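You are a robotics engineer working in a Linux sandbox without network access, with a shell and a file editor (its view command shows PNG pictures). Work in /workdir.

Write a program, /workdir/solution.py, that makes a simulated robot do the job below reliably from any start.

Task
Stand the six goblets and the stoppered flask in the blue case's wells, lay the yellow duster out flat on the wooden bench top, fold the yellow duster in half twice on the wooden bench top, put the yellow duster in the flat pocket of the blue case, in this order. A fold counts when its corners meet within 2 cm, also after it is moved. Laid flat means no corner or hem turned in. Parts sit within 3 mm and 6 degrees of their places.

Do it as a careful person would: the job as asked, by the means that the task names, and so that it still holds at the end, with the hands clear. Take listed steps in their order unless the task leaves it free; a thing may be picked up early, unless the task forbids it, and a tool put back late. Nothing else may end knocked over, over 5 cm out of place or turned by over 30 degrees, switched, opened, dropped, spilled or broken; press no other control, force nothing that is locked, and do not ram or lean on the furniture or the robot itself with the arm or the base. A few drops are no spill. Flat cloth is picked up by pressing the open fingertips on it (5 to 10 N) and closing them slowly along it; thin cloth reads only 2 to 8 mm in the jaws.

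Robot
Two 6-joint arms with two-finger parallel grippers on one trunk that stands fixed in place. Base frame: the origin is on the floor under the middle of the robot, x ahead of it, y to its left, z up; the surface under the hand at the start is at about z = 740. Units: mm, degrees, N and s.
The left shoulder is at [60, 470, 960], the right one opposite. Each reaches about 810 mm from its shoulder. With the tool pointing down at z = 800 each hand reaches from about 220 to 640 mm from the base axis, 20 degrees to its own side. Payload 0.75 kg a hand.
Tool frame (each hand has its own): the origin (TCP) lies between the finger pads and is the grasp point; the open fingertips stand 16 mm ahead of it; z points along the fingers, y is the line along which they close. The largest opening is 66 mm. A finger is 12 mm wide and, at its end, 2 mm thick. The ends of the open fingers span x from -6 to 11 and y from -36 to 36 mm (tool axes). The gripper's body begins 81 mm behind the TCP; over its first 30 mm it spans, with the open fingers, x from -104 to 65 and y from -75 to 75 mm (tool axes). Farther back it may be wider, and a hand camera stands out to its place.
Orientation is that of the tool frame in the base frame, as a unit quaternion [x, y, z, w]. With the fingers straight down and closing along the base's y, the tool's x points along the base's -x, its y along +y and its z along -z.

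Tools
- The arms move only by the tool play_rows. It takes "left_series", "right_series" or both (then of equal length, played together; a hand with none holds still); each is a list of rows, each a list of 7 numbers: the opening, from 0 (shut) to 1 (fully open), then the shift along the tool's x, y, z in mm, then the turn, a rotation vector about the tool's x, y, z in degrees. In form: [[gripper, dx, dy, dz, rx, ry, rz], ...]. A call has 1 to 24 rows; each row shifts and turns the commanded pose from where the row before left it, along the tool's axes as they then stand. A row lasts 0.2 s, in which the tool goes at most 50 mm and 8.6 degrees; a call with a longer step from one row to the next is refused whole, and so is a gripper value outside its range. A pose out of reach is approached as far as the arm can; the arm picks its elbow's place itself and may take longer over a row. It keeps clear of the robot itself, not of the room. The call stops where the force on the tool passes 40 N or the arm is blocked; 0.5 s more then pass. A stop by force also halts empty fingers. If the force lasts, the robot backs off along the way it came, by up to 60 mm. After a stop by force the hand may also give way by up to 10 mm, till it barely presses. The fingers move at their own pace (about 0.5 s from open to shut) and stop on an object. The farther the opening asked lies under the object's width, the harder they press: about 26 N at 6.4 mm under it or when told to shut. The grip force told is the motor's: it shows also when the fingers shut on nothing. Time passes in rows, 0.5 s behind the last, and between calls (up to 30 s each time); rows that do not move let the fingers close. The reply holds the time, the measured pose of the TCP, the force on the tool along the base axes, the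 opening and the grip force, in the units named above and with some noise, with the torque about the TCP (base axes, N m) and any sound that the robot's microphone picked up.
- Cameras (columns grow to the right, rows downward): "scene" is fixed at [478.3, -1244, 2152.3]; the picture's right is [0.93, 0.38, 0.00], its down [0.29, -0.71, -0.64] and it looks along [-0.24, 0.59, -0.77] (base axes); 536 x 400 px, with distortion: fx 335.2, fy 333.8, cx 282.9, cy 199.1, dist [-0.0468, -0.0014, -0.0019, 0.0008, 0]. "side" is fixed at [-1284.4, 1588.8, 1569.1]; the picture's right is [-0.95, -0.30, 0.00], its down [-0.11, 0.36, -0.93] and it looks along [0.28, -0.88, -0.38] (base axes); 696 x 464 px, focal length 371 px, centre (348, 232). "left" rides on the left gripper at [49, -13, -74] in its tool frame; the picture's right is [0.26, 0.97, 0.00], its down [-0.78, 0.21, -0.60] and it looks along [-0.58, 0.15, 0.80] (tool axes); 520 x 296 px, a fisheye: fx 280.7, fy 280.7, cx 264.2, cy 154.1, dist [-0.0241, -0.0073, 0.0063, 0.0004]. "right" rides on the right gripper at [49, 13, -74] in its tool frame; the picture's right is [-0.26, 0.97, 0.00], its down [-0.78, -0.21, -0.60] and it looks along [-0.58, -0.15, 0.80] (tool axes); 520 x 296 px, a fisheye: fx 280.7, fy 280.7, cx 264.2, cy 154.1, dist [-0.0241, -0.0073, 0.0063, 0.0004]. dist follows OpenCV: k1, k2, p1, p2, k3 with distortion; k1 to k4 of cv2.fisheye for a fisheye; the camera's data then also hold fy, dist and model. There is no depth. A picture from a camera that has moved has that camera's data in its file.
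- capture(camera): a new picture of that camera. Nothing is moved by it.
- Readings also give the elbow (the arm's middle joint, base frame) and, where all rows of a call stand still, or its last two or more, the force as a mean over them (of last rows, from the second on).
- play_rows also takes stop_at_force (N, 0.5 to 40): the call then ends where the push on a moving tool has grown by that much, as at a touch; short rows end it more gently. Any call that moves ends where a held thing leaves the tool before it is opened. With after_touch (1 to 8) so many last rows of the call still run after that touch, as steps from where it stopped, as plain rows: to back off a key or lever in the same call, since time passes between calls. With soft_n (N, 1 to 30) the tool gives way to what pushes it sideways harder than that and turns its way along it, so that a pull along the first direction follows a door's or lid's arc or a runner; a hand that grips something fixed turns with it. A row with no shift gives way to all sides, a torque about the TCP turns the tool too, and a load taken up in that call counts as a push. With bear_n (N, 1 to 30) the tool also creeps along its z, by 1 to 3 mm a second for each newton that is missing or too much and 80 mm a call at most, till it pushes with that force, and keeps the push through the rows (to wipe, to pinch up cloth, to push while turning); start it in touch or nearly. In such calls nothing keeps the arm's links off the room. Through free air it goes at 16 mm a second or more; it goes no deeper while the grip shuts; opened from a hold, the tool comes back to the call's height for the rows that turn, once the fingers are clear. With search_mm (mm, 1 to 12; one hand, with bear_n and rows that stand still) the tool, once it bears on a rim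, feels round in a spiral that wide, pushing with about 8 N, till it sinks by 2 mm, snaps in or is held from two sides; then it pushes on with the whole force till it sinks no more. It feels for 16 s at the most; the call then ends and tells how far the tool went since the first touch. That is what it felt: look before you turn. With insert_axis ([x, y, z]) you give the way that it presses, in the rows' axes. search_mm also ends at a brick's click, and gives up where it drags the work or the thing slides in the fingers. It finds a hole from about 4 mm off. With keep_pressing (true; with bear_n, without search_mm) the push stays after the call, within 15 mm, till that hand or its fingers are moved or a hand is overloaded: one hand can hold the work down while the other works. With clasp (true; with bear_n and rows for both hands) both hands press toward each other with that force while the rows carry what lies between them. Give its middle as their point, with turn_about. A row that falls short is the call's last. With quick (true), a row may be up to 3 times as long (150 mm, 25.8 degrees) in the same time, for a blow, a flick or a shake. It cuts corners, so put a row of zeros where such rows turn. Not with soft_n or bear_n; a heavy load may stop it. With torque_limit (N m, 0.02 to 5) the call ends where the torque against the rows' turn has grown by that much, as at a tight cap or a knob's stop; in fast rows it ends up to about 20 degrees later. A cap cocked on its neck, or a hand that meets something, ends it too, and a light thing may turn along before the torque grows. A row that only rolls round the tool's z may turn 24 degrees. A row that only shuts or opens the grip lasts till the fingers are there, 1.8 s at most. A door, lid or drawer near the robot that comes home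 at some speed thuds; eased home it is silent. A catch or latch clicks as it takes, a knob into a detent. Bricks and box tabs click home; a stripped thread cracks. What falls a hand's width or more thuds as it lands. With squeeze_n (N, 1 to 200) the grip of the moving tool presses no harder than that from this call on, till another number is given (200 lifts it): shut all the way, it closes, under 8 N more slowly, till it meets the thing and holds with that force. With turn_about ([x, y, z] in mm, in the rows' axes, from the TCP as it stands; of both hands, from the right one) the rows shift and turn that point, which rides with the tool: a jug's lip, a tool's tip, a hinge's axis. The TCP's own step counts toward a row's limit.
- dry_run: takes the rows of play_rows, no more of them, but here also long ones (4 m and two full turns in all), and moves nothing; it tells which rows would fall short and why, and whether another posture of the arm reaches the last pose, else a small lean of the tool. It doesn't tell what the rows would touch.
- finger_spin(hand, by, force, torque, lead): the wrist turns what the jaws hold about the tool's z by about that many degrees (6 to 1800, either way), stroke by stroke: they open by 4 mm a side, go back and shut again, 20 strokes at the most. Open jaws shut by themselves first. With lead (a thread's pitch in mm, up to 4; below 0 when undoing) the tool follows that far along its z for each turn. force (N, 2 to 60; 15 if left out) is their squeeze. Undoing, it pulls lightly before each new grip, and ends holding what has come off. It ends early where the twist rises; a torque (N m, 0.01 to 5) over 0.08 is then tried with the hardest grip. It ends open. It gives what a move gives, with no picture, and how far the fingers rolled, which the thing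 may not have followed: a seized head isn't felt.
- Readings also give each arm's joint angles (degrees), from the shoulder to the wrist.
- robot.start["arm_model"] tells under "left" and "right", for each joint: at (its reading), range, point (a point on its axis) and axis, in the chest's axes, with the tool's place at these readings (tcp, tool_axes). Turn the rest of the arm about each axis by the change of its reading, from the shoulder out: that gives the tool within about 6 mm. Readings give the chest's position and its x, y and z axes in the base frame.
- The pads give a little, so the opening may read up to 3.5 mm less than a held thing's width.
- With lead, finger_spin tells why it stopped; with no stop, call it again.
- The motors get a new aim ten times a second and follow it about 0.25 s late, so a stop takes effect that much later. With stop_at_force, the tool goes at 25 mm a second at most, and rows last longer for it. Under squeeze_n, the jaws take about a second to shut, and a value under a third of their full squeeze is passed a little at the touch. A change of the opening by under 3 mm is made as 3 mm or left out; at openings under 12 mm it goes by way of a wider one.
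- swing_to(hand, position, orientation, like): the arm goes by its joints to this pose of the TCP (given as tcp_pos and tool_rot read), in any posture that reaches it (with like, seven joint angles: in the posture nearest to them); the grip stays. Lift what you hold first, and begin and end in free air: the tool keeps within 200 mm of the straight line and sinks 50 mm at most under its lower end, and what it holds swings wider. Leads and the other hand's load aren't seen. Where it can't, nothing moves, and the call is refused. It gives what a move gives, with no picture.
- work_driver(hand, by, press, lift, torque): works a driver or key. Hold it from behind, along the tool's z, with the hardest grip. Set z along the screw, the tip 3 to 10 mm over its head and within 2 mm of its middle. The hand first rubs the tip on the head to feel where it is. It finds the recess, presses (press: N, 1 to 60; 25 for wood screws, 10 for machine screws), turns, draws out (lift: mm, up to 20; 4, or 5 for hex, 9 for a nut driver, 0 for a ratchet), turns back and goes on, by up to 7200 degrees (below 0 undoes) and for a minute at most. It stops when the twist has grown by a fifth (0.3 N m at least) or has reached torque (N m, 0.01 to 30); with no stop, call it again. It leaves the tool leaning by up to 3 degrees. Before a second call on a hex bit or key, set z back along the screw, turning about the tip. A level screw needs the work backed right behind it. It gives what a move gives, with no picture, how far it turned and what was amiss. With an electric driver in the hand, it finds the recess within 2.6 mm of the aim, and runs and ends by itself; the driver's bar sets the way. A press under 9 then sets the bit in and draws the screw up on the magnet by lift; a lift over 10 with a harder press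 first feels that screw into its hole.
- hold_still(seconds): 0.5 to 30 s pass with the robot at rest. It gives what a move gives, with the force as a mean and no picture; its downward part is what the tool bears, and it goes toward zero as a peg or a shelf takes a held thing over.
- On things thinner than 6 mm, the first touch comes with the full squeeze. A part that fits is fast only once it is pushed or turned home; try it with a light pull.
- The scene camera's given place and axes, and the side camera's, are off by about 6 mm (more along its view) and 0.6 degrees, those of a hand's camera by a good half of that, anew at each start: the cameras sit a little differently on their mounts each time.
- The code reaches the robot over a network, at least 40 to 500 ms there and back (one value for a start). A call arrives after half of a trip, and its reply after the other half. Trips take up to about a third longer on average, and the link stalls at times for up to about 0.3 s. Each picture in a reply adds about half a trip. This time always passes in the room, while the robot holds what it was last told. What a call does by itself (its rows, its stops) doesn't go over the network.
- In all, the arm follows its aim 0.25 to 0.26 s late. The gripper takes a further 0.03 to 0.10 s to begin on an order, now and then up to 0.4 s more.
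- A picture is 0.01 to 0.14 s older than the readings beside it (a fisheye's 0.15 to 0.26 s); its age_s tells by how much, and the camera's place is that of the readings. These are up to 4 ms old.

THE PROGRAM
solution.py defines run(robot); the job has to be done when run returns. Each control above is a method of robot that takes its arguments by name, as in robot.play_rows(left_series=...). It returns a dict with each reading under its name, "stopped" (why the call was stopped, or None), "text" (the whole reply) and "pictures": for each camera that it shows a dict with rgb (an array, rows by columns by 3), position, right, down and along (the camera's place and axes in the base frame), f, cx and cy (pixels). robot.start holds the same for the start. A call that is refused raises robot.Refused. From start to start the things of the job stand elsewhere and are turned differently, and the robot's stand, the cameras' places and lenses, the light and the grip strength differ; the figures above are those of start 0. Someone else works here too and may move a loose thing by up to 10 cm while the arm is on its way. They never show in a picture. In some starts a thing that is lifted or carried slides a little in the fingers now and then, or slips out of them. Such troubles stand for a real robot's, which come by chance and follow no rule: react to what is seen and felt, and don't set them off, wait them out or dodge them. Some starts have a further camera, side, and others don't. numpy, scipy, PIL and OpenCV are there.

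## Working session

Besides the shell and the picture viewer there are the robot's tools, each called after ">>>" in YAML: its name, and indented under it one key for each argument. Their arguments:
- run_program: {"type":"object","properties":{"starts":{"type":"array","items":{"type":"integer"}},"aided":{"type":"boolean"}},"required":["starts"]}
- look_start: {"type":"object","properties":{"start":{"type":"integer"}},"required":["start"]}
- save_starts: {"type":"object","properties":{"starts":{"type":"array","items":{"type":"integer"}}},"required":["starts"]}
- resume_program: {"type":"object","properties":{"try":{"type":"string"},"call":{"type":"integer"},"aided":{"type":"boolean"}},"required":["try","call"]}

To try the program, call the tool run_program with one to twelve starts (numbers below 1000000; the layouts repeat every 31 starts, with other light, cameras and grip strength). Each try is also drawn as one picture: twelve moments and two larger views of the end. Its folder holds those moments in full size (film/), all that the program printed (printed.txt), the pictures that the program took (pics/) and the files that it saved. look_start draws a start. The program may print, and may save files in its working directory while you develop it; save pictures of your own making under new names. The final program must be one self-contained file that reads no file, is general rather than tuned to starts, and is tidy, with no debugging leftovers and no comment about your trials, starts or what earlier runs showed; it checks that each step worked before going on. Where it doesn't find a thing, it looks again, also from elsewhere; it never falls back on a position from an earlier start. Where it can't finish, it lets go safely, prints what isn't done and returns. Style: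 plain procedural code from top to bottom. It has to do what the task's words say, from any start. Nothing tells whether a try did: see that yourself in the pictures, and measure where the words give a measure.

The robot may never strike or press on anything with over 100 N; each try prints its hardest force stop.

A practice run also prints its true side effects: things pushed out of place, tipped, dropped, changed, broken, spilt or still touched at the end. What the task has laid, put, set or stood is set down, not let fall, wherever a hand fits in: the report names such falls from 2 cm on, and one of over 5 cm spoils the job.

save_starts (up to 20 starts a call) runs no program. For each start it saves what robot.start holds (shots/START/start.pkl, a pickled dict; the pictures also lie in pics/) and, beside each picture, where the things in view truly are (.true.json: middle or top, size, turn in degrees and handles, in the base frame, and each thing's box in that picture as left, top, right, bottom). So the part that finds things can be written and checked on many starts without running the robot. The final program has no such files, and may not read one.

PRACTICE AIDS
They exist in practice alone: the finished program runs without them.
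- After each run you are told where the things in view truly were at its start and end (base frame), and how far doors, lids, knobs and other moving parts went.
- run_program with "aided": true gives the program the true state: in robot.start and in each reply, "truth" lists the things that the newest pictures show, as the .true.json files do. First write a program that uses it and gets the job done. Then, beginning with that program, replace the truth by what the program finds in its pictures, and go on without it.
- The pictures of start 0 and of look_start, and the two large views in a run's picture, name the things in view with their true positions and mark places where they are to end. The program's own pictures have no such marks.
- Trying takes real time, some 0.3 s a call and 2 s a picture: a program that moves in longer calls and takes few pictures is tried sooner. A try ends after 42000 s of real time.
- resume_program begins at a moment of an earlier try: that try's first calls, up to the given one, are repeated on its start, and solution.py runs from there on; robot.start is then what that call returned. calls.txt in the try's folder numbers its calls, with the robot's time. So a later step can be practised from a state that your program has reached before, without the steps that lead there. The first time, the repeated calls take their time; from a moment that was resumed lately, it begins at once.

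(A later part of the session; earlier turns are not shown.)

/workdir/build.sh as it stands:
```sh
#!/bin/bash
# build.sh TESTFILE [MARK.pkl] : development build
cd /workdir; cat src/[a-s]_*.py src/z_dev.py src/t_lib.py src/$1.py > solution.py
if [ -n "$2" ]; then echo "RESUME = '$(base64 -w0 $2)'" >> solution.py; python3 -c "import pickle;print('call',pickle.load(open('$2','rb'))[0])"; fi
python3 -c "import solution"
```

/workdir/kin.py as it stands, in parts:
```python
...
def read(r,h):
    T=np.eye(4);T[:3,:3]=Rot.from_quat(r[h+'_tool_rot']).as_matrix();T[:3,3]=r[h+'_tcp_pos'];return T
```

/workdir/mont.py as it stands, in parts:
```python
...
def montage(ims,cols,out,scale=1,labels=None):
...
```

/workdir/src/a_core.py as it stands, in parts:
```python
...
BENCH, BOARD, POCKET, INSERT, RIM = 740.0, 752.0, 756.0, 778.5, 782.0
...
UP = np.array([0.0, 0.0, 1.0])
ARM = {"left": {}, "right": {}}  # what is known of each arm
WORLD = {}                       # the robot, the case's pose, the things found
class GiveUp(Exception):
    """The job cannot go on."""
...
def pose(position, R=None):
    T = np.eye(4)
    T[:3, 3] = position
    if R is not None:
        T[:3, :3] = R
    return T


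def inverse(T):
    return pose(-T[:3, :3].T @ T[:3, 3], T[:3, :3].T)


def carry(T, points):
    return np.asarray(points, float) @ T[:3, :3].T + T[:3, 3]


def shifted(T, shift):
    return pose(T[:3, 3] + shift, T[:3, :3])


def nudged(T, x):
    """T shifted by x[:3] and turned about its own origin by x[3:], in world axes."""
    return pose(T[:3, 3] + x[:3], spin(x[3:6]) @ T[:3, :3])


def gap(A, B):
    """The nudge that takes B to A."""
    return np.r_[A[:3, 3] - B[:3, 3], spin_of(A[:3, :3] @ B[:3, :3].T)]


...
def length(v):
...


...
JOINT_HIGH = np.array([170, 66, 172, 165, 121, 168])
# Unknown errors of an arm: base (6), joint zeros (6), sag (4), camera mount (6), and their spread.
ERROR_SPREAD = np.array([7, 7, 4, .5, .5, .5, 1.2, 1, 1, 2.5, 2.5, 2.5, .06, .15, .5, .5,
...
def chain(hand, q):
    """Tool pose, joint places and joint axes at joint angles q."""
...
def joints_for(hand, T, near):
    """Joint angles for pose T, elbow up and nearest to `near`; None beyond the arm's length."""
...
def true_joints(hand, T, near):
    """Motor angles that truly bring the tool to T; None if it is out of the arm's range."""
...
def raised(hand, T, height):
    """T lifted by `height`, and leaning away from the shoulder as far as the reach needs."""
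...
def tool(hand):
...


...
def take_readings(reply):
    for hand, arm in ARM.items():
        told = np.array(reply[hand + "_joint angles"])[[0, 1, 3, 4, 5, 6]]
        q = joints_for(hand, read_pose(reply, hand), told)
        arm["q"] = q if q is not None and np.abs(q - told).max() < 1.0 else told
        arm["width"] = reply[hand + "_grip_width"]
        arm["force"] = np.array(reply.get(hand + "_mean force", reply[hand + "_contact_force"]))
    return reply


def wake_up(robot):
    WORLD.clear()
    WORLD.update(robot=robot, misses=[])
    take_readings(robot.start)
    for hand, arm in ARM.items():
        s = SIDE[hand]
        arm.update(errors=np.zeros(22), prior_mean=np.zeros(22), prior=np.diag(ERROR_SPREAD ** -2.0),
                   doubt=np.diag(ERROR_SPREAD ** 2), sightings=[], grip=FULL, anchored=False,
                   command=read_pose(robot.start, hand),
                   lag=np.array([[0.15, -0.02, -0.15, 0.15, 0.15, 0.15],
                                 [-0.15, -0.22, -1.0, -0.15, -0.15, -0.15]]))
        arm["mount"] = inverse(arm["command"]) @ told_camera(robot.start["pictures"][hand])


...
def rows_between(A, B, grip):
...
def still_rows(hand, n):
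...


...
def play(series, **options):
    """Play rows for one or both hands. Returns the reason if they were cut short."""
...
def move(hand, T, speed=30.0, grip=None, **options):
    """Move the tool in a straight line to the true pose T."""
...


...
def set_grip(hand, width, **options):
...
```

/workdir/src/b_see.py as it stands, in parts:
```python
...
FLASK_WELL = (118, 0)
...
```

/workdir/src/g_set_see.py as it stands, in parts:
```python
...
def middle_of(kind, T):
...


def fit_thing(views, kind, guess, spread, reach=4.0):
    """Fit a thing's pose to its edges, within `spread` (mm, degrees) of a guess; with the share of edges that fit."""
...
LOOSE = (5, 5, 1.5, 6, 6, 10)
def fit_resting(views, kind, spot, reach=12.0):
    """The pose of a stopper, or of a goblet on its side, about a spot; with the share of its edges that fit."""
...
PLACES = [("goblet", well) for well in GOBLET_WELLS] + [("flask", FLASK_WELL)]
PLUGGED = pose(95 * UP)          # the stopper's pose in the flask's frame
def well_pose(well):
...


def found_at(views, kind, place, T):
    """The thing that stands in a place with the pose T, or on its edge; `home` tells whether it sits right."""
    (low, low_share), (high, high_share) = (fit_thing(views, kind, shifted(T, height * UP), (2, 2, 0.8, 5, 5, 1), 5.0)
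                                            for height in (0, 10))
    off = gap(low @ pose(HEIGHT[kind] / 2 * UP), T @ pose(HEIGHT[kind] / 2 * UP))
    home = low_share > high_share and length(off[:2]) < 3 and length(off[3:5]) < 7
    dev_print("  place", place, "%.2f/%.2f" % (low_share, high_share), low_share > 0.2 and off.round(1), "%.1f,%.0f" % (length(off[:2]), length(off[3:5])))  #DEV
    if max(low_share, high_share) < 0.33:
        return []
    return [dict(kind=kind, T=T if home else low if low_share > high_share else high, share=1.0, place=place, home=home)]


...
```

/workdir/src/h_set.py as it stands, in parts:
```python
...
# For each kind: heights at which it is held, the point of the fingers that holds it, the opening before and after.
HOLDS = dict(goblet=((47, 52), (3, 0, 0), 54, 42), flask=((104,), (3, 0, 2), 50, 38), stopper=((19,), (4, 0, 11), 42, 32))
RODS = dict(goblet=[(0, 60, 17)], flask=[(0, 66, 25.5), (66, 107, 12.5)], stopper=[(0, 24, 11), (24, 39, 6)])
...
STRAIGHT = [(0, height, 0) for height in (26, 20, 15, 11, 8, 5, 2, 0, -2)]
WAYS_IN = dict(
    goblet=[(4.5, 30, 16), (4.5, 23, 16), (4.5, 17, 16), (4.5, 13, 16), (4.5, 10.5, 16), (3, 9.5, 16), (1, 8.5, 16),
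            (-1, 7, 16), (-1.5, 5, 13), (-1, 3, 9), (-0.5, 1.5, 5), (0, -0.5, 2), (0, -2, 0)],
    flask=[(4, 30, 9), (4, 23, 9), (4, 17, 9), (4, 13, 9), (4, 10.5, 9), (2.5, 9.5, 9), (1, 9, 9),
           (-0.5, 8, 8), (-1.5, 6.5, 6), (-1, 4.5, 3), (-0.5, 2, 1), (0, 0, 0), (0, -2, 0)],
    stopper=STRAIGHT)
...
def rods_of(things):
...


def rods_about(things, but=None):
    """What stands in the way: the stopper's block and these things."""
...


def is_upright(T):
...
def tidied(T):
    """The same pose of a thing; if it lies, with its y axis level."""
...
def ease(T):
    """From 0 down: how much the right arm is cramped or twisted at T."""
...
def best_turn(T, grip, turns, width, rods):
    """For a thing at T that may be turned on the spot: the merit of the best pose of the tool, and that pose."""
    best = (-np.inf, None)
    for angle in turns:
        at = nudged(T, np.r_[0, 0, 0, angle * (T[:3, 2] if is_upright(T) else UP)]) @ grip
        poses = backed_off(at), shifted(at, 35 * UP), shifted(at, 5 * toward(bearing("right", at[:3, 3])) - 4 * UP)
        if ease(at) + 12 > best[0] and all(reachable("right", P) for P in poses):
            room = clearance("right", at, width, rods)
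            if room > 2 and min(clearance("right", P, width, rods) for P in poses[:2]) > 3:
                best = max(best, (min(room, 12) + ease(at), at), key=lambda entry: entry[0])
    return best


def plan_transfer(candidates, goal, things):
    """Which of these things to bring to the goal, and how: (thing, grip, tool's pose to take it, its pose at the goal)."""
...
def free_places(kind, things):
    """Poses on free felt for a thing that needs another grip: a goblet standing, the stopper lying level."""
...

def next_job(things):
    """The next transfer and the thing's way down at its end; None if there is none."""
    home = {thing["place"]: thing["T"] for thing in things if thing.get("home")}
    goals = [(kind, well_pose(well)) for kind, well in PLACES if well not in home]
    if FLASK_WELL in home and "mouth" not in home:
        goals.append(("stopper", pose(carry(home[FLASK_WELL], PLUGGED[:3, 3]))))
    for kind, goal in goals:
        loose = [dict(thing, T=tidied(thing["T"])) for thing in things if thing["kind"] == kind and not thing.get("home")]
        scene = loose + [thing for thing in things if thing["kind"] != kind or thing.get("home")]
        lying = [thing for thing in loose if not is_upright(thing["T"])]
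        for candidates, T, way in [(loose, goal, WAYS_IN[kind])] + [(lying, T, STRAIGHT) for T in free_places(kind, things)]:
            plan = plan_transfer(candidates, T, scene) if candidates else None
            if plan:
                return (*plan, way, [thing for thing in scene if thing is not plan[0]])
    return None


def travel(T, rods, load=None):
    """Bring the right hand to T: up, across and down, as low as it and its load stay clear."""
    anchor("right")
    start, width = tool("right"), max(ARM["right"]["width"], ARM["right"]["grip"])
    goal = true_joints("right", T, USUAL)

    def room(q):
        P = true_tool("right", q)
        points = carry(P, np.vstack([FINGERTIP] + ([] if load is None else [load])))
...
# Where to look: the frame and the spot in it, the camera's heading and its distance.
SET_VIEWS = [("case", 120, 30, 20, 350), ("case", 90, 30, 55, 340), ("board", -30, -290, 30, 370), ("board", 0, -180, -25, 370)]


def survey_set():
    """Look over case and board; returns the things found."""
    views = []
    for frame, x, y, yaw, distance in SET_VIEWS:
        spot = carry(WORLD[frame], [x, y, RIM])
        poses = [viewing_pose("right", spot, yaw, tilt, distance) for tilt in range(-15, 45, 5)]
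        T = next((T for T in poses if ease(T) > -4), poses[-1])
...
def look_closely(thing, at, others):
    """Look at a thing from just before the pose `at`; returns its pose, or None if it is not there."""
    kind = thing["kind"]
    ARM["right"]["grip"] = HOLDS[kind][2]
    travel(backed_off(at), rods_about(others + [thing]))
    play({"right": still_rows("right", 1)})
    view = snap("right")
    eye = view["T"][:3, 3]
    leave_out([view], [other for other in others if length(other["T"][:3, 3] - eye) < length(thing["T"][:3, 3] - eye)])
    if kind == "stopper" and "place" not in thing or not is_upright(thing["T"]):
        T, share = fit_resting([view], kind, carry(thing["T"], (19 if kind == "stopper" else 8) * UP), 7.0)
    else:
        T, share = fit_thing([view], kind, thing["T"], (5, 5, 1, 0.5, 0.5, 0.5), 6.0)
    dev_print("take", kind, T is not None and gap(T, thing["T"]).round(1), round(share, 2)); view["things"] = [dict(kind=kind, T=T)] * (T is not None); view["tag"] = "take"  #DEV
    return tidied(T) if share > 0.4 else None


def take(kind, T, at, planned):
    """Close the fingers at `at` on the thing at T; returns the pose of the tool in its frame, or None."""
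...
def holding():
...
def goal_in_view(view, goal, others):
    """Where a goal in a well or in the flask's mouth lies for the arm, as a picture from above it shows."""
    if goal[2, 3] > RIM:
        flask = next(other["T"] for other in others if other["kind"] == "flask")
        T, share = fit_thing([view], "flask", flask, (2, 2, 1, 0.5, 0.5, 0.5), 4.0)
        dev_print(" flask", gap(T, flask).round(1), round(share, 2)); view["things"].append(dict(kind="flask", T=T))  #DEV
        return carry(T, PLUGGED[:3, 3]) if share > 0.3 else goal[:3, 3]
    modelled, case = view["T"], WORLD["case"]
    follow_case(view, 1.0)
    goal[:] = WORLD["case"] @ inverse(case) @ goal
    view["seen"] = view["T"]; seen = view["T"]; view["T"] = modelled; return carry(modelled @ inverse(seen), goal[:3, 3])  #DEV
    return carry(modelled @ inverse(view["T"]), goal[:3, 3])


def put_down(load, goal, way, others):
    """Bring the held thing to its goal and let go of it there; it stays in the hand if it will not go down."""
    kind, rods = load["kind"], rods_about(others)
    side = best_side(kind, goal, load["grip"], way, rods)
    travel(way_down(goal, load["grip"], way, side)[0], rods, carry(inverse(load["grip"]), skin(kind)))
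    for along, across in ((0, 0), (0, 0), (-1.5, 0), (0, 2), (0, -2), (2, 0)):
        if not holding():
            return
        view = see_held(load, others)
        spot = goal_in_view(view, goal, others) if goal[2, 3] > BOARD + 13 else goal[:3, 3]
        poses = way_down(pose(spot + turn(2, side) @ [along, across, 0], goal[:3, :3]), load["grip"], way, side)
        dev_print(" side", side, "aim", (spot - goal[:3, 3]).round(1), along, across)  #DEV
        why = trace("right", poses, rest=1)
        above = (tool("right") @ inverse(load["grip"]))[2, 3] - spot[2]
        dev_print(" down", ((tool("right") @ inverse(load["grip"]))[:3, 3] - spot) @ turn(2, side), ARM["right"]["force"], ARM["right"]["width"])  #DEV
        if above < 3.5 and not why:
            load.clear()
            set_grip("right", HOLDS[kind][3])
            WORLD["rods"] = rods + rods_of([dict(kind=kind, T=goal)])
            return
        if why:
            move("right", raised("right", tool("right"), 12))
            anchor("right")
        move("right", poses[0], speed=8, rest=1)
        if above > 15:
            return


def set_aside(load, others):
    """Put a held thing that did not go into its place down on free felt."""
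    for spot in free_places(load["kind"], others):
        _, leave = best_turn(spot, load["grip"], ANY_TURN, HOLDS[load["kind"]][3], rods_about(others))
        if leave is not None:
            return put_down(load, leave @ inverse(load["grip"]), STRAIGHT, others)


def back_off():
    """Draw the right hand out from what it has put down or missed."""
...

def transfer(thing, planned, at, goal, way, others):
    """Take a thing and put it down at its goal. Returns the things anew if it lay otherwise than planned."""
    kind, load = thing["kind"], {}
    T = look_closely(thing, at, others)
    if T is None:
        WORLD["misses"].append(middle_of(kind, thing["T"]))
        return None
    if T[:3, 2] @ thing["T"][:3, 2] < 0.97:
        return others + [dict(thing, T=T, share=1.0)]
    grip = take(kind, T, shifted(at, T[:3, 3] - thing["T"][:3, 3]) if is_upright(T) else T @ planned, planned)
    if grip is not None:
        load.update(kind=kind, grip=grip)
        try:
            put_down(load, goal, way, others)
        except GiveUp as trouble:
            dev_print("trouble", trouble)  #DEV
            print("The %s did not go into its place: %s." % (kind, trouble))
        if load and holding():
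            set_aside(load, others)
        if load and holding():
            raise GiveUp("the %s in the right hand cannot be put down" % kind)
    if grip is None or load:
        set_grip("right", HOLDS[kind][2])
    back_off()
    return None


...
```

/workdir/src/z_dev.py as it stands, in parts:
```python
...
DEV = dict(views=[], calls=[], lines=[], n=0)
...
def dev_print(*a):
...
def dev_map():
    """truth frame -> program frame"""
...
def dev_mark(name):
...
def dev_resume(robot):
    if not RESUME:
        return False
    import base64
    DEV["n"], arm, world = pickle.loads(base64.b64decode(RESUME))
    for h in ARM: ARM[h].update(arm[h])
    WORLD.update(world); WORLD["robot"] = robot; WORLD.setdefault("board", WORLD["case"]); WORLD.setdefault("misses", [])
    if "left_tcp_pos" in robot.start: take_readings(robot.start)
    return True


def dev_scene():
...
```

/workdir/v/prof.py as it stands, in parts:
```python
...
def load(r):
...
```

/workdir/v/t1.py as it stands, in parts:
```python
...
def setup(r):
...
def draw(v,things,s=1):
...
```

```bash
cd /workdir && python3 - <<'EOF'
import re
s=open('src/h_set.py').read()
s=s.replace('''def put_down(load, goal, way, others):''','''def press_down(T, force):
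    """Press the right hand down with up to this force, step by step, and keep it upright over T meanwhile."""
    arm = ARM["right"]
    aim, idle = joints_for("right", arm["command"], arm["q"]), arm["force"][2]
    for _ in range(9):
        here, places, axes = chain("right", arm["q"])
        level = true_joints("right", shifted(T, (tool("right")[2, 3] - T[2, 3]) * UP), arm["q"])
        if arm["force"][2] - idle > force or level is None:
            return
        aim = aim + level - arm["q"] - 5 * np.degrees(np.cross(axes, here[:3, 3] - places)[:, 2] / 1000 / STIFFNESS)
        rows = rows_between(arm["command"], chain("right", aim)[0], arm["grip"])
        arm["command"] = chain("right", aim)[0]
        if play({"right": rows + still_rows("right", 2)}):
            return
        dev_press(T, aim)  #DEV


def put_down(load, goal, way, others):''')
s=s.replace('''        if above < 3.5 and not why:
            load.clear()''','''        if kind == "stopper" and goal[2, 3] > RIM and above < 8 and not why:
            dev_press(poses[-1], joints_for("right", ARM["right"]["command"], ARM["right"]["q"]))  #DEV
            press_down(poses[-1], 25)
            move("right", tool("right"), rest=1)
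            return
        if above < 3.5 and not why:
            load.clear()''')
open('src/h_set.py','w').write(s)
s=open('src/a_core.py').read()
s=s.replace('''# Unknown errors of an arm''','''STIFFNESS = np.array([43, 265, 227, 10.4, 37, 10.4])     # of the joints, N m per radian
# Unknown errors of an arm''')
s=s.replace('''        arm["width"] = reply[hand + "_grip_width"]
''','''        arm["width"] = reply[hand + "_grip_width"]
        arm["torque"] = np.array(reply[hand + "_torque"])  #DEV
''')
open('src/a_core.py','w').write(s)
open('src/z_dev.py','a').write('''

def dev_press(T, aim):
    arm = ARM["right"]
    here, places, axes = chain("right", arm["q"])
    tau = np.cross(axes, here[:3, 3] - places) @ arm["force"] / 1000 + axes @ arm["torque"]
    dev_scene()
    t = {x["name"]: x for x in DEV.get("truth") or []}
    s = [x for n, x in t.items() if "stopper" in n and "block" not in n and "flask" not in n]; f = [x for n, x in t.items() if "flask" in n and "stopper" not in n] 
    dev_print("press", gap(tool("right"), T).round(1), "F", arm["force"], "e", (aim - arm["q"]).round(2).tolist(), "tau", tau.round(2).tolist(), arm["width"])
    dev_print("   ", [(n, x.get("centre"), x.get("tilt")) for n, x in t.items() if "stopper" in n or "flask" in n])
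''')
EOF
cat > src/t_plug.py <<'EOF'
def main(robot):
    dev_resume(robot)
    things = survey_set()
    thing, planned, at, goal, way, others = next_job(things)
    T = look_closely(thing, at, others)
    grip = take("stopper", T, shifted(at, T[:3, 3] - thing["T"][:3, 3]) if is_upright(T) else T @ planned, planned)
    dev_mark("took")
    put_down(dict(kind="stopper", grip=grip), goal, way, others)
    dev_press(tool("right"), ARM["right"]["q"])
    set_grip("right", 32)
    dev_press(tool("right"), ARM["right"]["q"])
    back_off()
    survey_set()
EOF
./build.sh t_plug runs/037_start2/mark_set9.pkl; python3 -c "
import json;d=json.load(open('shots/2/pics/000_scene.true.json'));print([ (x['name'],list(x.keys())) for x in (d if isinstance(d,list) else d['things'])])" | cut -c1-1500
```

```text
call 195
[('small goblet', ['name', 'centre', 'size', 'yaw', 'tilt', 'foot_top_z', 'box']), ('small goblet', ['name', 'centre', 'size', 'yaw', 'tilt', 'foot_top_z', 'box']), ('small goblet', ['name', 'centre', 'size', 'yaw', 'tilt', 'foot_top_z', 'box']), ('small goblet', ['name', 'centre', 'size', 'yaw', 'tilt', 'foot_top_z', 'box']), ('small goblet', ['name', 'centre', 'size', 'yaw', 'tilt', 'foot_top_z', 'box']), ('small goblet', ['name', 'centre', 'size', 'yaw', 'tilt', 'foot_top_z', 'box']), ('engraved flask', ['name', 'centre', 'size', 'yaw', 'tilt', 'foot_top_z', 'box']), ('flask stopper', ['name', 'centre', 'size', 'yaw', 'tilt', 'foot_top_z', 'box']), ('yellow duster', ['name', 'centre', 'corners', 'top_z', 'own_corners', 'lies_open', 'box']), ('wooden bench top', ['name', 'top', 'size', 'yaw']), ('flat pocket of the blue case', ['name', 'top', 'size', 'yaw']), ('goblet set board', ['name', 'centre', 'size', 'yaw', 'tilt', 'foot_top_z', 'box']), ('blue presentation case',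 ['name', 'centre', 'size', 'yaw', 'tilt', 'foot_top_z', 'box'])]
```

>>> resume_program:
  try: "037_start2"
  call: 195
  aided: true

```text
start 2: the program ran to its end; ended at 405 s after 38 calls; force stops 1, the hardest at 40 N; side effects: none; picture: runs/038_start2/film.png
truly, at the start (base frame, mm): small goblet middle [305.0, -217.0, 782.0], turned -112.0 degrees; small goblet middle [479.0, -200.0, 782.0], turned -168.0 degrees; small goblet middle [372.0, -164.0, 782.0], turned -90.0 degrees; small goblet middle [386.0, -233.0, 782.0], turned 71.0 degrees; small goblet middle [505.0, -263.0, 782.0], turned -132.0 degrees; small goblet middle [431.0, -289.0, 782.0], turned -109.0 degrees; engraved flask middle [569.0, -190.0, 805.0], turned -136.0 degrees; flask stopper middle [563.0, -327.0, 751.0], turned -158.0 degrees; yellow duster middle [533.0, 387.0, 755.0], its own corners [[471.0, 319.0, 741.0], [438.0, 377.0, 758.0], [609.0, 474.0, 741.0], [569.0, 309.0, 748.0]], 31% lying open; wooden bench top top [630.0, 110.0, 740.0], turned 90.0 degrees; flat pocket of the blue case top [385.0, -17.0, 756.0], turned 90.0 degrees; goblet set board middle [445.0, -110.0, 753.0], turned -90.0 degrees; blue presentation case middle [445.0, -17.0, 767.0], turned -90.0 degrees
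truly, at the end (base frame, mm): small goblet middle [503.0, -89.0, 798.0], turned -54.0 degrees; small goblet middle [561.0, 55.0, 798.0], turned -61.0 degrees; small goblet middle [504.0, 54.0, 798.0], turned 10.0 degrees; small goblet middle [504.0, -42.0, 798.0], turned 95.0 degrees; small goblet middle [504.0, 7.0, 798.0], turned -59.0 degrees; small goblet middle [561.0, -89.0, 798.0], turned -97.0 degrees; engraved flask middle [561.0, -17.0, 821.0], turned -128.0 degrees; flask stopper middle [562.0, -18.0, 884.0], turned -115.0 degrees; yellow duster middle [533.0, 387.0, 755.0], its own corners [[471.0, 319.0, 741.0], [438.0, 377.0, 758.0], [609.0, 474.0, 741.0], [569.0, 309.0, 748.0]], 31% lying open; wooden bench top top [630.0, 110.0, 740.0], turned 90.0 degrees; flat pocket of the blue case top [383.0, -17.0, 756.0], turned 90.0 degrees; goblet set board middle [445.0, -110.0, 753.0], turned -90.0 degrees; blue presentation case middle [443.0, -17.0, 767.0], turned -90.0 degrees
```

```bash
cd /workdir && grep -v "False\|resting\|\] case" runs/038_start2/log.txt | cut -c1-250 | sed -n 8,60p
```

```text
[203 355s]   place (118, 0) 0.76/0.38 [ 0.3  0.2  0.1 -0.7  0.9  0. ] 0.3,1
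[203 355s]   place mouth 0.30/0.12 [-1.3  0.2 -0.   2.  -1.2 -0. ] 1.3,2
[203 355s]   flask [ 519. -273.  855.] [ 515.8 -272.6  752. ] 0.12
[203 355s] plan -0.4 ['stopper', (array([ 569., -335.,  762.]), -256, 53), (array([556., -17., 883.]), -192, 65)]
[203 355s] travel at 807 rows 1 20 2
[206 364s] take stopper [-1.4  2.2 -1.  -0.1  0.1  0.5] 0.79
[208 367s]  at [ 0.4 -1.  -1.6 -0.6 -0.2  0.2]
[209 369s]  shut 20.5 [ 0.3 -0.9 -1.6 -0.6 -0.2  0.2]
[209 369s] MARK took call 209
[209 369s] travel at 809 rows 4 19 2
[211 375s] held [ 0.2  0.3  1.1 -0.6 -0.1  0. ] 0.46
[211 375s]  flask [ 0.7 -0.   0.  -0.2  0.  -0. ] 0.81
[211 375s]  side 345 aim [0.7 0.3 0. ] 0 0
[212 378s]  down [0.9 0.4 4.5] [2.4 3.9 7.7] 20.5
[213 378s] press [ 0.9  0.   6.4  0.3 -0.4 -0.1] F [2.4 3.9 7.7] e [0.22, 0.23, -0.06, -0.03, -0.31, 0.21] tau [0.59, -5.18, -3.31, -1.38, -0.43, -0.01] 20.5
[213 378s]     [('engraved flask', [562.0, -17.0, 822.0], 1), ('flask stopper', [562.0, -16.0, 889.0], 1)]
[215 379s] press [ 0.1 -1.2  1.8  1.2  1.8 -0.5] F [-2.4 -5.1 14.6] e [0.55, 0.94, 0.73, 2.14, -0.19, 0.72] tau [-1.6, -8.96, -4.19, -2.64, 1.52, -0.14] 20.5
[215 379s]     [('engraved flask', [561.0, -17.0, 821.0], 0), ('flask stopper', [562.0, -18.0, 884.0], 2)]
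[217 381s] press [-0.1 -1.6  1.3  2.2  2.1 -1. ] F [ 1.7 -1.2 22.9] e [0.96, 2.21, 1.47, 3.5, -0.14, 0.96] tau [-1.13, -14.9, -8.18, -4.4, 0.27, -0.19] 20.5
[217 381s]     [('engraved flask', [561.0, -17.0, 821.0], 0), ('flask stopper', [561.0, -18.0, 884.0], 3)]
[218 382s] stopped: stopped in row 3 (right hand): the force on the tool passed its limit at 40 N (the readings are from after the stop); the commanded pose is now the measured one
[220 383s] press [0. 0. 0. 0. 0. 0.] F [ -6.  -10.1   0.1] e [0.0, 0.0, 0.0, 0.0, 0.0, 0.0] tau [-2.08, 0.68, 1.71, 0.27, 1.93, 0.03] 20.7
[220 383s]     [('engraved flask', [561.0, -17.0, 821.0], 0), ('flask stopper', [562.0, -18.0, 884.0], 3)]
[222 385s] press [0. 0. 0. 0. 0. 0.] F [-4.  -6.7  0.2] e [0.0, 0.0, 0.0, 0.0, 0.0, 0.0] tau [-1.38, 0.4, 1.14, 0.17, 1.31, -0.03] 31.5
[222 385s]     [('engraved flask', [561.0, -17.0, 821.0], 0), ('flask stopper', [562.0, -18.0, 884.0], 3)]
[224 388s] travel at 938 rows 1 17 2
[233 404s]   place (118, 72) 0.63/0.36 [-0.5 -0.2 -0.4 -1.3  0.5  0. ] 0.6,1
[233 404s]   place (60, 72) 0.58/0.38 [-0.7 -1.6 -0.9 -2.6  2.5 -0. ] 1.7,4
[233 404s]   place (60, 24) 0.60/0.31 [-1.1 -1.5 -0.9 -1.8  3.4 -0. ] 1.9,4
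[233 404s]   place (118, -72) 0.62/0.49 [-0.9 -0.2 -0.7  0.5  2.7  0. ] 0.9,3
[233 404s]   place (60, -24) 0.56/0.38 [-1.7 -2.1 -0.9 -1.7  4.3  0. ] 2.7,5
[233 404s]   place (60, -72) 0.61/0.39 [-0.6  0.5 -1.   2.3  2.4 -0. ] 0.8,3
[233 404s]   place (118, 0) 0.71/0.36 [-0.2  0.2  0.1 -0.1 -0.   0. ] 0.3,0
[233 404s]   place mouth 0.50/0.29 [-0.7 -0.4  0.2  3.5  6.  -0. ] 0.8,7
[233 404s] real time 59
```

View /workdir/runs/038_start2/film.png

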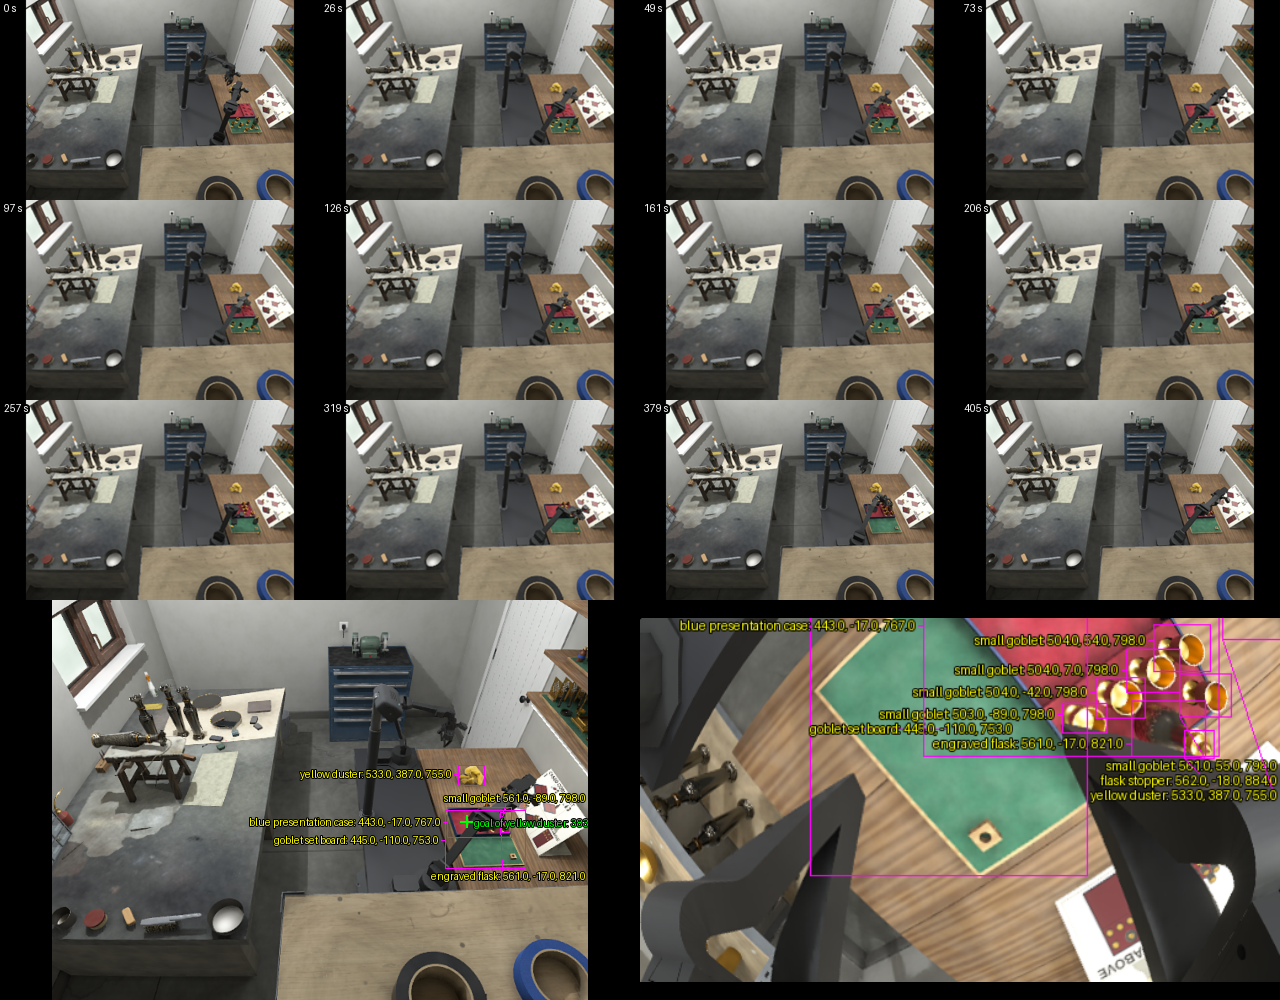

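```bash
cd /workdir && python3 - <<'EOF'
s=open('src/h_set.py').read()
a=s.index('def press_down(T, force):'); b=s.index('def put_down(')
s=s[:a]+'''def press_down(T):
    """Press the right hand down toward T, harder step by step, and keep it from wandering aside meanwhile."""
    arm = ARM["right"]
    aim = joints_for("right", arm["command"], arm["q"])
    for _ in range(10):
        here, places, axes = chain("right", arm["q"])
        above = tool("right")[2, 3] - T[2, 3]
        level = true_joints("right", shifted(T, above * UP), arm["q"])
        if arm["force"][2] > (26 if above > 0.5 else 20) or above < -4 or level is None:
            break
        levers = np.cross(axes, here[:3, 3] - places)[:, 2] / 1000
        aim = aim + 0.7 * (level - arm["q"]) - 4 * np.degrees(levers / STIFFNESS)
        rows = rows_between(arm["command"], chain("right", aim)[0], arm["grip"])
        arm["command"] = chain("right", aim)[0]
        if play({"right": rows + still_rows("right", 2)}):
            return
        dev_press(T, aim)  #DEV
    arm["command"], pressing = chain("right", arm["q"])[0], arm["command"]
    play({"right": rows_between(pressing, arm["command"], arm["grip"])})


'''+s[b:]
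a=s.index('        if kind == "stopper" and goal[2, 3] > RIM and above < 8'); b=s.index('        if why:\n            move("right", raised(')
s=s[:a]+'''        if above < (8 if place == "mouth" else 3.5) and not why:
            if place == "mouth":
                press_down(shifted(poses[-1], 2 * UP))
            WORLD["seated"] += [place] * holding()
            WORLD["rods"] = rods + rods_of([dict(kind=kind, T=goal)])
            load.clear()
            set_grip("right", HOLDS[kind][3])
            return
'''+s[b:]
s=s.replace('stopper=((19,), (4, 0, 11), 42, 32)','stopper=((20.5,), (4, 0, 11), 42, 32)')
s=s.replace('''def put_down(load, goal, way, others):
    """Bring the held thing to its goal and let go of it there; it stays in the hand if it will not go down."""
    kind, rods = load["kind"], rods_about(others)
''','''def put_down(load, goal, place, others):
    """Bring the held thing to its goal and let go of it there; it stays in the hand if it will not go down."""
    kind, rods = load["kind"], rods_about(others)
    way = WAYS_IN[kind] if place else STRAIGHT
''')
s=s.replace('''goal_in_view(view, goal, others) if goal[2, 3] > BOARD + 13 else goal[:3, 3]''','''goal_in_view(view, goal, others) if place else goal[:3, 3]''')
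s=s.replace('put_down(load, leave @ inverse(load["grip"]), STRAIGHT, others)','put_down(load, leave @ inverse(load["grip"]), None, others)')
s=s.replace('def transfer(thing, planned, at, goal, way, others):','def transfer(thing, planned, at, goal, place, others):').replace('put_down(load, goal, way, others)','put_down(load, goal, place, others)')
a=s.index('def next_job(things):'); b=s.index('def travel(')
s=s[:a]+'''def next_job(things):
    """The next transfer, with the place that it fills, if any, and the other things; None if there is none."""
    home = {thing["place"]: thing["T"] for thing in things if thing.get("home")}
    goals = [(kind, well, well_pose(well)) for kind, well in PLACES if well not in home]
    if FLASK_WELL in home and "mouth" not in home:
        goals.append(("stopper", "mouth", pose(carry(home[FLASK_WELL], PLUGGED[:3, 3]))))
    for kind, place, goal in goals:
        loose = [dict(thing, T=tidied(thing["T"])) for thing in things if thing["kind"] == kind and not thing.get("home")]
        scene = loose + [thing for thing in things if thing["kind"] != kind or thing.get("home")]
        lying = [thing for thing in loose if not is_upright(thing["T"])]
        for candidates, T, filled in [(loose, goal, place)] + [(lying, T, None) for T in free_places(kind, things)]:
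            plan = plan_transfer(candidates, T, scene) if candidates else None
            if plan:
                return (*plan, filled, [thing for thing in scene if thing is not plan[0]])
    return None


'''+s[b:]
open('src/h_set.py','w').write(s)
s=open('src/a_core.py').read()
s=s.replace('[43, 265, 227, 10.4, 37, 10.4]','[50, 270, 250, 80, 45, 12]').replace('misses=[])','misses=[], seated=[])')
open('src/a_core.py','w').write(s)
s=open('src/g_set_see.py').read()
s=s.replace('''    home = low_share > high_share and length(off[:2]) < 3 and length(off[3:5]) < 7
''','''    felt = place in WORLD["seated"]
    home = low_share > high_share - 0.1 * felt and (felt or length(off[:2]) < 2.5 and length(off[3:5]) < 5)
''').replace('''    if max(low_share, high_share) < 0.33:
        return []''','''    if max(low_share, high_share) < (0.3 if felt else 0.38):
        return []''')
open('src/g_set_see.py','w').write(s)
s=open('src/z_dev.py').read()
s=s.replace('WORLD.setdefault("misses", [])','WORLD.setdefault("misses", []); WORLD.setdefault("seated", [])')
open('src/z_dev.py','w').write(s)
EOF
awk '/MARK set5/,/MARK set7/' runs/037_start4/log.txt | grep -v "False\|\] case\| place" | cut -c1-200; cat v/sh.py
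```

```text
[117 219s] MARK set5 call 117
[117 219s] plan 16.1 ['goblet', (array([ 562., -419.,  754.]), -92, 39), (array([511., -87., 822.]), 72, 50)]
[117 219s] travel at 805 rows 1 15 2
[120 230s]   resting goblet [ 563. -373.  755.] 0.4 [ 542.6 -359.8  755.8] [-0.87, 0.49, 0.01] 0.33
[120 230s] take goblet [   5.5   -9.7    0.9    0.4   -0.6 -117.4] 0.36
[120 230s] travel at 805 rows 1 18 2
[128 244s]   goblet [ 305. -260.  808.] [ 305.7 -258.5  752. ] 0.54
[128 244s]   goblet [ 639. -236.  808.] [ 646.4 -239.4  740. ] 0.12
[128 244s]   flask [ 601. -219.  855.] [ 598.  -218.9  752.2] 0.75
[128 244s]   flask [ 524. -316.  855.] [ 522.  -315.3  752. ] 0.1
[128 244s]   flask [ 459. -374.  855.] [ 459.4 -373.   740. ] 0.05
[128 244s]   resting goblet [ 497. -380.  760.] 0.35 [ 525.1 -383.6  755.6] [0.99, -0.06, -0.09] 0.26
[128 244s]   resting stopper [ 497. -380.  760.] 0.55 [ 498.9 -385.7  750. ] [0.04, -0.86, -0.5] 0.49
[128 244s]   resting goblet [ 563. -367.  760.] 0.5 [ 562.4 -394.8  755.1] [-0.03, -1.0, 0.02] 0.6
[128 244s]   resting stopper [ 563. -367.  760.] 0.38 [ 569.7 -374.4  749.5] [0.8, -0.5, -0.32] 0.3
[128 244s]   resting goblet [ 690. -336.  760.] 0.24 [ 726.5 -333.2  756.1] [0.96, 0.29, 0.03] 0.15
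[128 244s]   resting stopper [ 690. -336.  760.] 0.39 [ 703.7 -341.3  751.7] [-0.73, 0.68, 0.02] 0.34
[128 244s]   resting stopper [ 568. -295.  760.] 0.31 [ 568.8 -300.3  773.6] [0.0, 0.0, 1.0] 0.31
[128 244s]   resting stopper [ 568. -317.  760.] 0.31 [ 568.8 -300.3  773.6] [0.0, 0.0, 1.0] 0.31
[128 244s]   resting goblet [ 563. -401.  760.] 0.3 [ 560.9 -383.7  755.6] [-0.01, 1.0, -0.01] 0.45
[128 244s] MARK set6 call 128
[128 244s] plan 22.1 ['goblet', (array([ 308., -256.,  805.]), 48, 10), (array([512., -86., 821.]), 60, 10)]
[128 244s] travel at 864 rows 1 11 2
[131 256s] take goblet [ 0.2 -0.1  0.5 -0.  -0.2 -0. ] 0.78
[132 258s]  at [-0.4  0.1  1.  -0.2  0.2 -0. ]
[133 259s]  shut 31.7 [-0.4  0.4  0.6  0.1 -0.  -0. ]
[133 259s] travel at 841 rows 3 10 2
[135 263s] held [ 1.5  0.7 -0.4 -0.  -0.6 -0. ] 0.63
[135 263s]  side 210 aim [ 0.1  0.  -0.1] 0 0
[136 267s]  down [-0.2 -0.5 -0.4] [-12.7 -10.5   1.9] 31.7
[138 270s] travel at 879 rows 1 6 2
[146 282s]   goblet [ 641. -236.  808.] [ 648.6 -239.2  740. ] 0.11
[146 282s]   flask [ 601. -219.  855.] [ 598.7 -218.9  752.2] 0.74
[146 282s]   flask [ 526. -315.  855.] [ 522.8 -314.9  752. ] 0.11
[146 282s]   resting goblet [ 497. -380.  760.] 0.34 [ 525.9 -387.4  754.6] [0.95, -0.32, -0.04] 0.24
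[146 282s]   resting stopper [ 497. -380.  760.] 0.54 [ 500.6 -385.3  750.2] [0.07, -0.86, -0.51] 0.45
[146 282s]   resting goblet [ 565. -369.  760.] 0.51 [ 563.1 -394.8  755.3] [-0.03, -1.0, 0.04] 0.56
[146 282s]   resting stopper [ 565. -369.  760.] 0.41 [ 569.2 -373.5  750.3] [0.74, -0.51, -0.44] 0.36
[146 282s]   resting goblet [ 692. -338.  760.] 0.27 [ 725.6 -326.5  755.5] [0.87, 0.48, -0.12] 0.2
[146 282s]   resting stopper [ 692. -338.  760.] 0.45 [ 704.8 -341.8  751.7] [-0.73, 0.68, 0.04] 0.41
[146 282s]   resting stopper [ 570. -317.  760.] 0.29 [ 569.9 -300.2  773.6] [0.0, -0.0, 1.0] 0.26
[146 282s]   resting stopper [ 568. -295.  760.] 0.29 [ 569.9 -300.2  773.6] [0.0, -0.0, 1.0] 0.26
[146 282s] MARK set7 call 146
# sh.py RUN cols scale tags/ids : views with the fitted things (and the wells) drawn in
from t1 import *
d=setup(sys.argv[1]); sel=[]
for p in sys.argv[4].split(','):
    if '~' in p: a,b=p.split('~'); sel+=d['views'][int(a or 0):(int(b) if b else None)]
    elif p.lstrip('-').isdigit(): sel.append(d['views'][int(p)])
    else: sel+=[v for v in d['views'] if v.get('tag')==p]
sel=sorted(sel,key=lambda v:v['id'])[int(sys.argv[5]) if len(sys.argv)>5 else 0:][:int(sys.argv[6]) if len(sys.argv)>6 else 12]
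ims=[]
for v in sel:
    WORLD['case']=v['case']; im=draw(v,v.get('things',[]),2)
    if 'seen' in v:
        P=case_edges(carry(inverse(v['case']),v['seen'][:3,3]),False)[0]
        for p in project(v,carry(v['case'],P),v['seen']): cv2.circle(im,tuple(np.clip(np.rint((p+.5)*2-.5),-99,9999).astype(int)),1,(0,255,0),-1)
    ims.append(im)
montage(ims,int(sys.argv[2]),'/workdir/v/a.png',float(sys.argv[3])/2,["%d c%d %s"%(v['id'],v['call'],v.get('tag','')) for v in sel])
```

```bash
cd /workdir/v && cat t1.py | head -40; python3 sh.py 037_start4 2 1.5 take 5 1 && python3 - <<'EOF'
import pickle
d=pickle.load(open('/workdir/runs/037_start4/log.pkl','rb'))
for v in d['views']:
    if 115<=v['call']<=130: print(v['id'],v['call'],v.get('tag'),v['T'][:3,3].round())
EOF
```

```text
from prof import *
import solution as S, glob
def setup(r):
    d=load(r)
    for h in ARM: ARM[h].update(d['arm'][h])
    WORLD.clear(); WORLD.update(d['world']); WORLD.setdefault('board',WORLD['case']); WORLD['misses']=[]; return d
def draw(v,things,s=1):
    im=cv2.resize(v['rgb'][:,:,::-1],None,fx=s,fy=s,interpolation=cv2.INTER_CUBIC).copy()
    for t in things:
        _,at,n,g=edges_in_view(v,t['kind'],t['T'])
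        for p,k in zip(at,g): cv2.circle(im,tuple(np.rint((p+.5)*s-.5).astype(int)),0 if s<2 else 1,(255,0,0) if k else (255,255,0),-1)
    return im
KIND={'small goblet':'goblet','engraved flask':'flask','flask stopper':'stopper'}
if __name__=="__main__":
  for r in sorted(glob.glob('/workdir/runs/031*')):
    r=r.split('/')[-1]; d=setup(r); V=[v for v in d['views'] if v.get('tag')=='survey']
    DEV['lines'].clear(); t0=time.time()
    th=find_standing(V); dt=time.time()-t0
    out=[]
    for t in d['extra']:
        if t.get('late') and not t['tilt'] and 'stop' not in t['name']:
            c=[x for x in th if x['kind']==KIND[t['name']] and length((x['T'][:3,3]-t['centre'])[:2])<10]
            out.append("%s %.2f"%((c[0]['T'][:2,3]-t['centre'][:2]).round(1),c[0]['share']) if c else 'MISS')
    print(r,len(th),'%.1fs'%dt,out); print('    rejected',sorted([float(l.split()[-1]) for l in DEV['lines'] if float(l.split()[-1])<=.36])[::-1][:6])
39 115 set [ 363. -346. 1143.]
40 117 set [ 423. -186. 1143.]
41 120 take [ 575. -455.  891.]
42 122 set [ 377.  -65. 1073.]
43 124 set [ 421. -145. 1077.]
44 126 set [ 362. -347. 1142.]
45 128 set [ 425. -186. 1144.]
```

View /workdir/v/a.png

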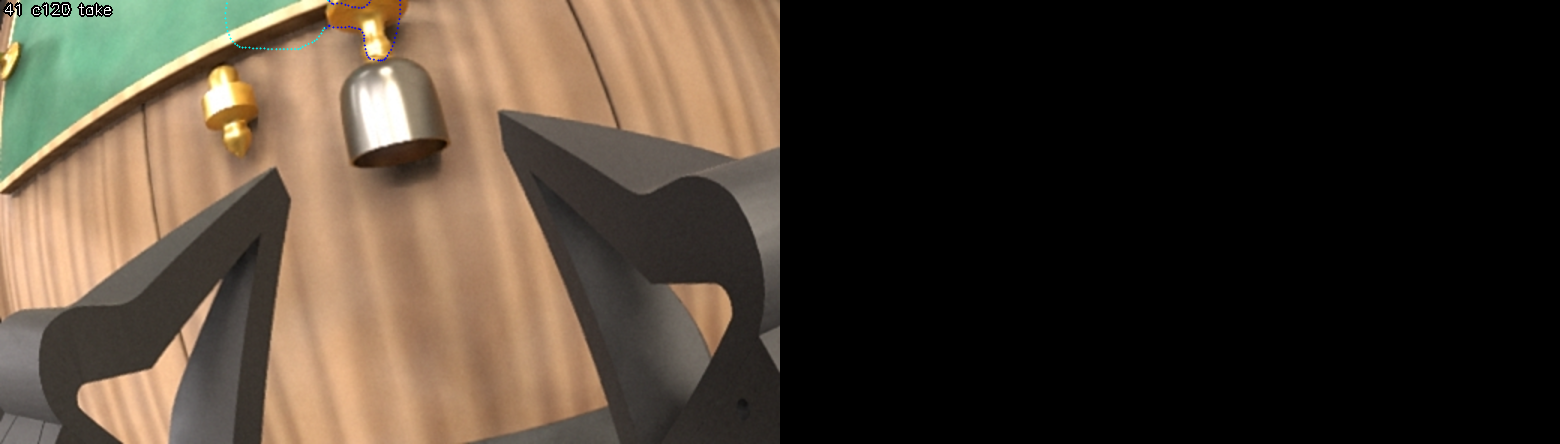

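```bash
cd /workdir && ./build.sh t_set && cd v && cat > t6.py <<'EOF'
from t1 import *
d=setup('037_start4'); v=d['views'][41]; 
th=[t for t in d['views'][40]['things'] if t['kind']=='goblet' and not is_upright(t['T'])][0]
print([ (t['name'],t['centre'],t.get('tilt'),t.get('yaw')) for t in v['truth'] if 'goblet' in t['name'] and t.get('tilt',0)>20], carry(dev_map(),[t['centre'] for t in v['truth'] if 'goblet' in t['name'] and t.get('tilt',0)>20]))
ims=[]
for dx,dy,yaw in ((0,0,0),(4,0,0),(-4,3,8),(0,-5,-8)):
    g=nudged(th['T'],np.array([dx,dy,0,0,0,yaw]))
    T,sh=fit_thing([v],'goblet',g,LOOSE,7.0); print(middle_of('goblet',g).round(1),middle_of('goblet',T).round(1),T[:3,2].round(2).tolist(),sh)
    ims.append(draw(v,[dict(kind='goblet',T=T)],2)[:350,300:800])
montage(ims,4,'/workdir/v/a.png',0.7,['']*4)
EOF
python3 t6.py
```

```text
[('small goblet', [549.0, -399.0, 756.0], 90, -2.0)] [[ 562.1 -393.1  756. ]]
[ 562.3 -394.7  755.2] [ 561.9 -394.8  755.8] [-0.03, -1.0, -0.01] 0.4079173838209982
[ 566.3 -394.7  755.2] [ 562.  -394.8  755.8] [-0.03, -1.0, -0.01] 0.41910499139414786
[ 562.5 -391.6  755.2] [ 562.  -394.7  755.7] [-0.03, -1.0, -0.01] 0.4165232358003441
[ 558.2 -399.3  755.2] [ 562.  -394.9  755.9] [-0.03, -1.0, -0.01] 0.4160899653979238
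```

View /workdir/v/a.png

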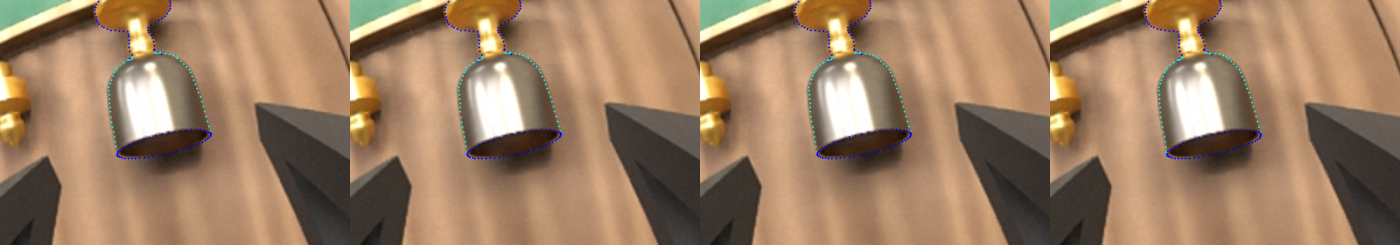

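```bash
cd /workdir && python3 - <<'EOF'
s=open('src/h_set.py').read()
a=s.index('    if kind == "stopper" and "place" not in thing or not'); b=s.index('    dev_print("take", kind')
s=s[:a]+'''    T, share = fit_thing([view], kind, thing["T"], (5, 5, 1, 0.5, 0.5, 0.5) if is_upright(thing["T"]) else LOOSE, 6.0)
    if kind == "stopper" and "place" not in thing or not is_upright(thing["T"]):
        anew = fit_resting([view], kind, carry(thing["T"], (19 if kind == "stopper" else 8) * UP), 7.0)
        T, share = max((T, share + 0.08), anew, key=lambda fit: fit[1])
    if "place" in thing:
        T, share = max((T, share), fit_thing([view], kind, thing["T"], (4, 4, 3, 8, 8, 1), 6.0), key=lambda fit: fit[1])
'''+s[b:]
s=s.replace('''                best = max(best, (min(room, 12) + ease(at), at), key=lambda entry: entry[0])''',
'''                tried = sum(length(gap(at, P)) < 25 for P in WORLD["in vain"])
                best = max(best, (min(room, 12) + ease(at) - 6 * tried, at), key=lambda entry: entry[0])''')
s=s.replace('''SET_VIEWS = [("case", 120, 30, 20, 350), ("case", 90, 30, 55, 340), ("board", -30, -290, 30, 370), ("board", 0, -180, -25, 370)]


def survey_set():
    """Look over case and board; returns the things found."""
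    views = []
    for frame, x, y, yaw, distance in SET_VIEWS:''','''SET_VIEWS = [("case", 120, 30, 20, 350), ("case", 90, 30, 55, 340), ("board", -30, -290, 30, 370), ("board", 0, -180, -25, 370)]
MORE_VIEWS = [("board", 170, -330, 0, 330), ("board", -120, -340, -30, 330), ("board", -140, -170, 60, 330),
              ("case", -70, 20, 45, 330), ("board", 170, -130, 25, 300)]


def survey_set(spots=SET_VIEWS):
    """Look over case and board; returns the things found."""
    views = []
    for frame, x, y, yaw, distance in spots:''')
a=s.index('def transfer(')
s=s[:a]+'''def transfer(thing, planned, at, goal, place, others):
    """Take a thing and put it down at its goal. Returns the things anew if it lay otherwise than planned."""
    kind, load = thing["kind"], {}
    T = look_closely(thing, at, others)
    if T is None:
        WORLD["misses"].append(middle_of(kind, thing["T"]))
        return None
    if T[:3, 2] @ thing["T"][:3, 2] < 0.97:
        return others + [dict(thing, T=T, share=1.0)]
    WORLD["seated"] = [filled for filled in WORLD["seated"] if filled not in (place, thing.get("place"))]
    grip = take(kind, T, shifted(at, T[:3, 3] - thing["T"][:3, 3]) if is_upright(T) else T @ planned, planned)
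    if grip is not None:
        load.update(kind=kind, grip=grip)
        try:
            put_down(load, goal, place, others)
        except GiveUp as trouble:
            dev_print("trouble", trouble)  #DEV
            print("The %s did not go into its place: %s." % (kind, trouble))
        if load and holding():
            WORLD["in vain"].append(goal @ planned)
            set_aside(load, others)
        if load and holding():
            raise GiveUp("the %s in the right hand cannot be put down" % kind)
    if grip is None or load:
        set_grip("right", HOLDS[kind][2])
    back_off()
    return None


def stand_set():
    """Stand the goblets and the flask in their wells and the stopper in the flask."""
    things, searches = survey_set(), 0
    for _ in range(32):
        dev_mark("set%d" % _)  #DEV
        if sum(bool(thing.get("home")) for thing in things) == len(PLACES) + 1:
            dev_print("SET DONE")  #DEV
            return
        job = next_job(things)
        if job is None:
            searches += 1
            if searches > 3:
                break
            things = survey_set(SET_VIEWS + MORE_VIEWS[::(-1) ** searches])
            continue
        try:
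            things = transfer(*job) or survey_set()
        except GiveUp as trouble:
            dev_print("trouble", trouble)  #DEV
            if ARM["right"]["grip"] == 0 and holding():
                raise
            things = survey_set()
        WORLD["in vain"].append(job[2])
    raise GiveUp("not all of the goblets, the flask and its stopper could be found and reached")
'''
s=s.replace('''    view["seen"] = view["T"]; seen = view["T"]; view["T"] = modelled; return carry(modelled @ inverse(seen), goal[:3, 3])  #DEV
''','')
open('src/h_set.py','w').write(s)
s=open('src/a_core.py').read()
s=s.replace('WORLD.update(robot=robot, misses=[], seated=[])','WORLD.update({"robot": robot, "misses": [], "seated": [], "in vain": []})')
open('src/a_core.py','w').write(s)
s=open('src/z_dev.py').read()
s=s.replace('WORLD.setdefault("seated", [])','WORLD.setdefault("seated", []); WORLD.setdefault("in vain", [])')
s=s[:s.index('def dev_press')]+'''def dev_press(T, aim):
    arm = ARM["right"]
    dev_print("press", gap(tool("right"), T).round(1), "F", arm["force"], arm["width"])
'''
open('src/z_dev.py','w').write(s)
EOF
./build.sh t_set
```

```text
(no output)
```

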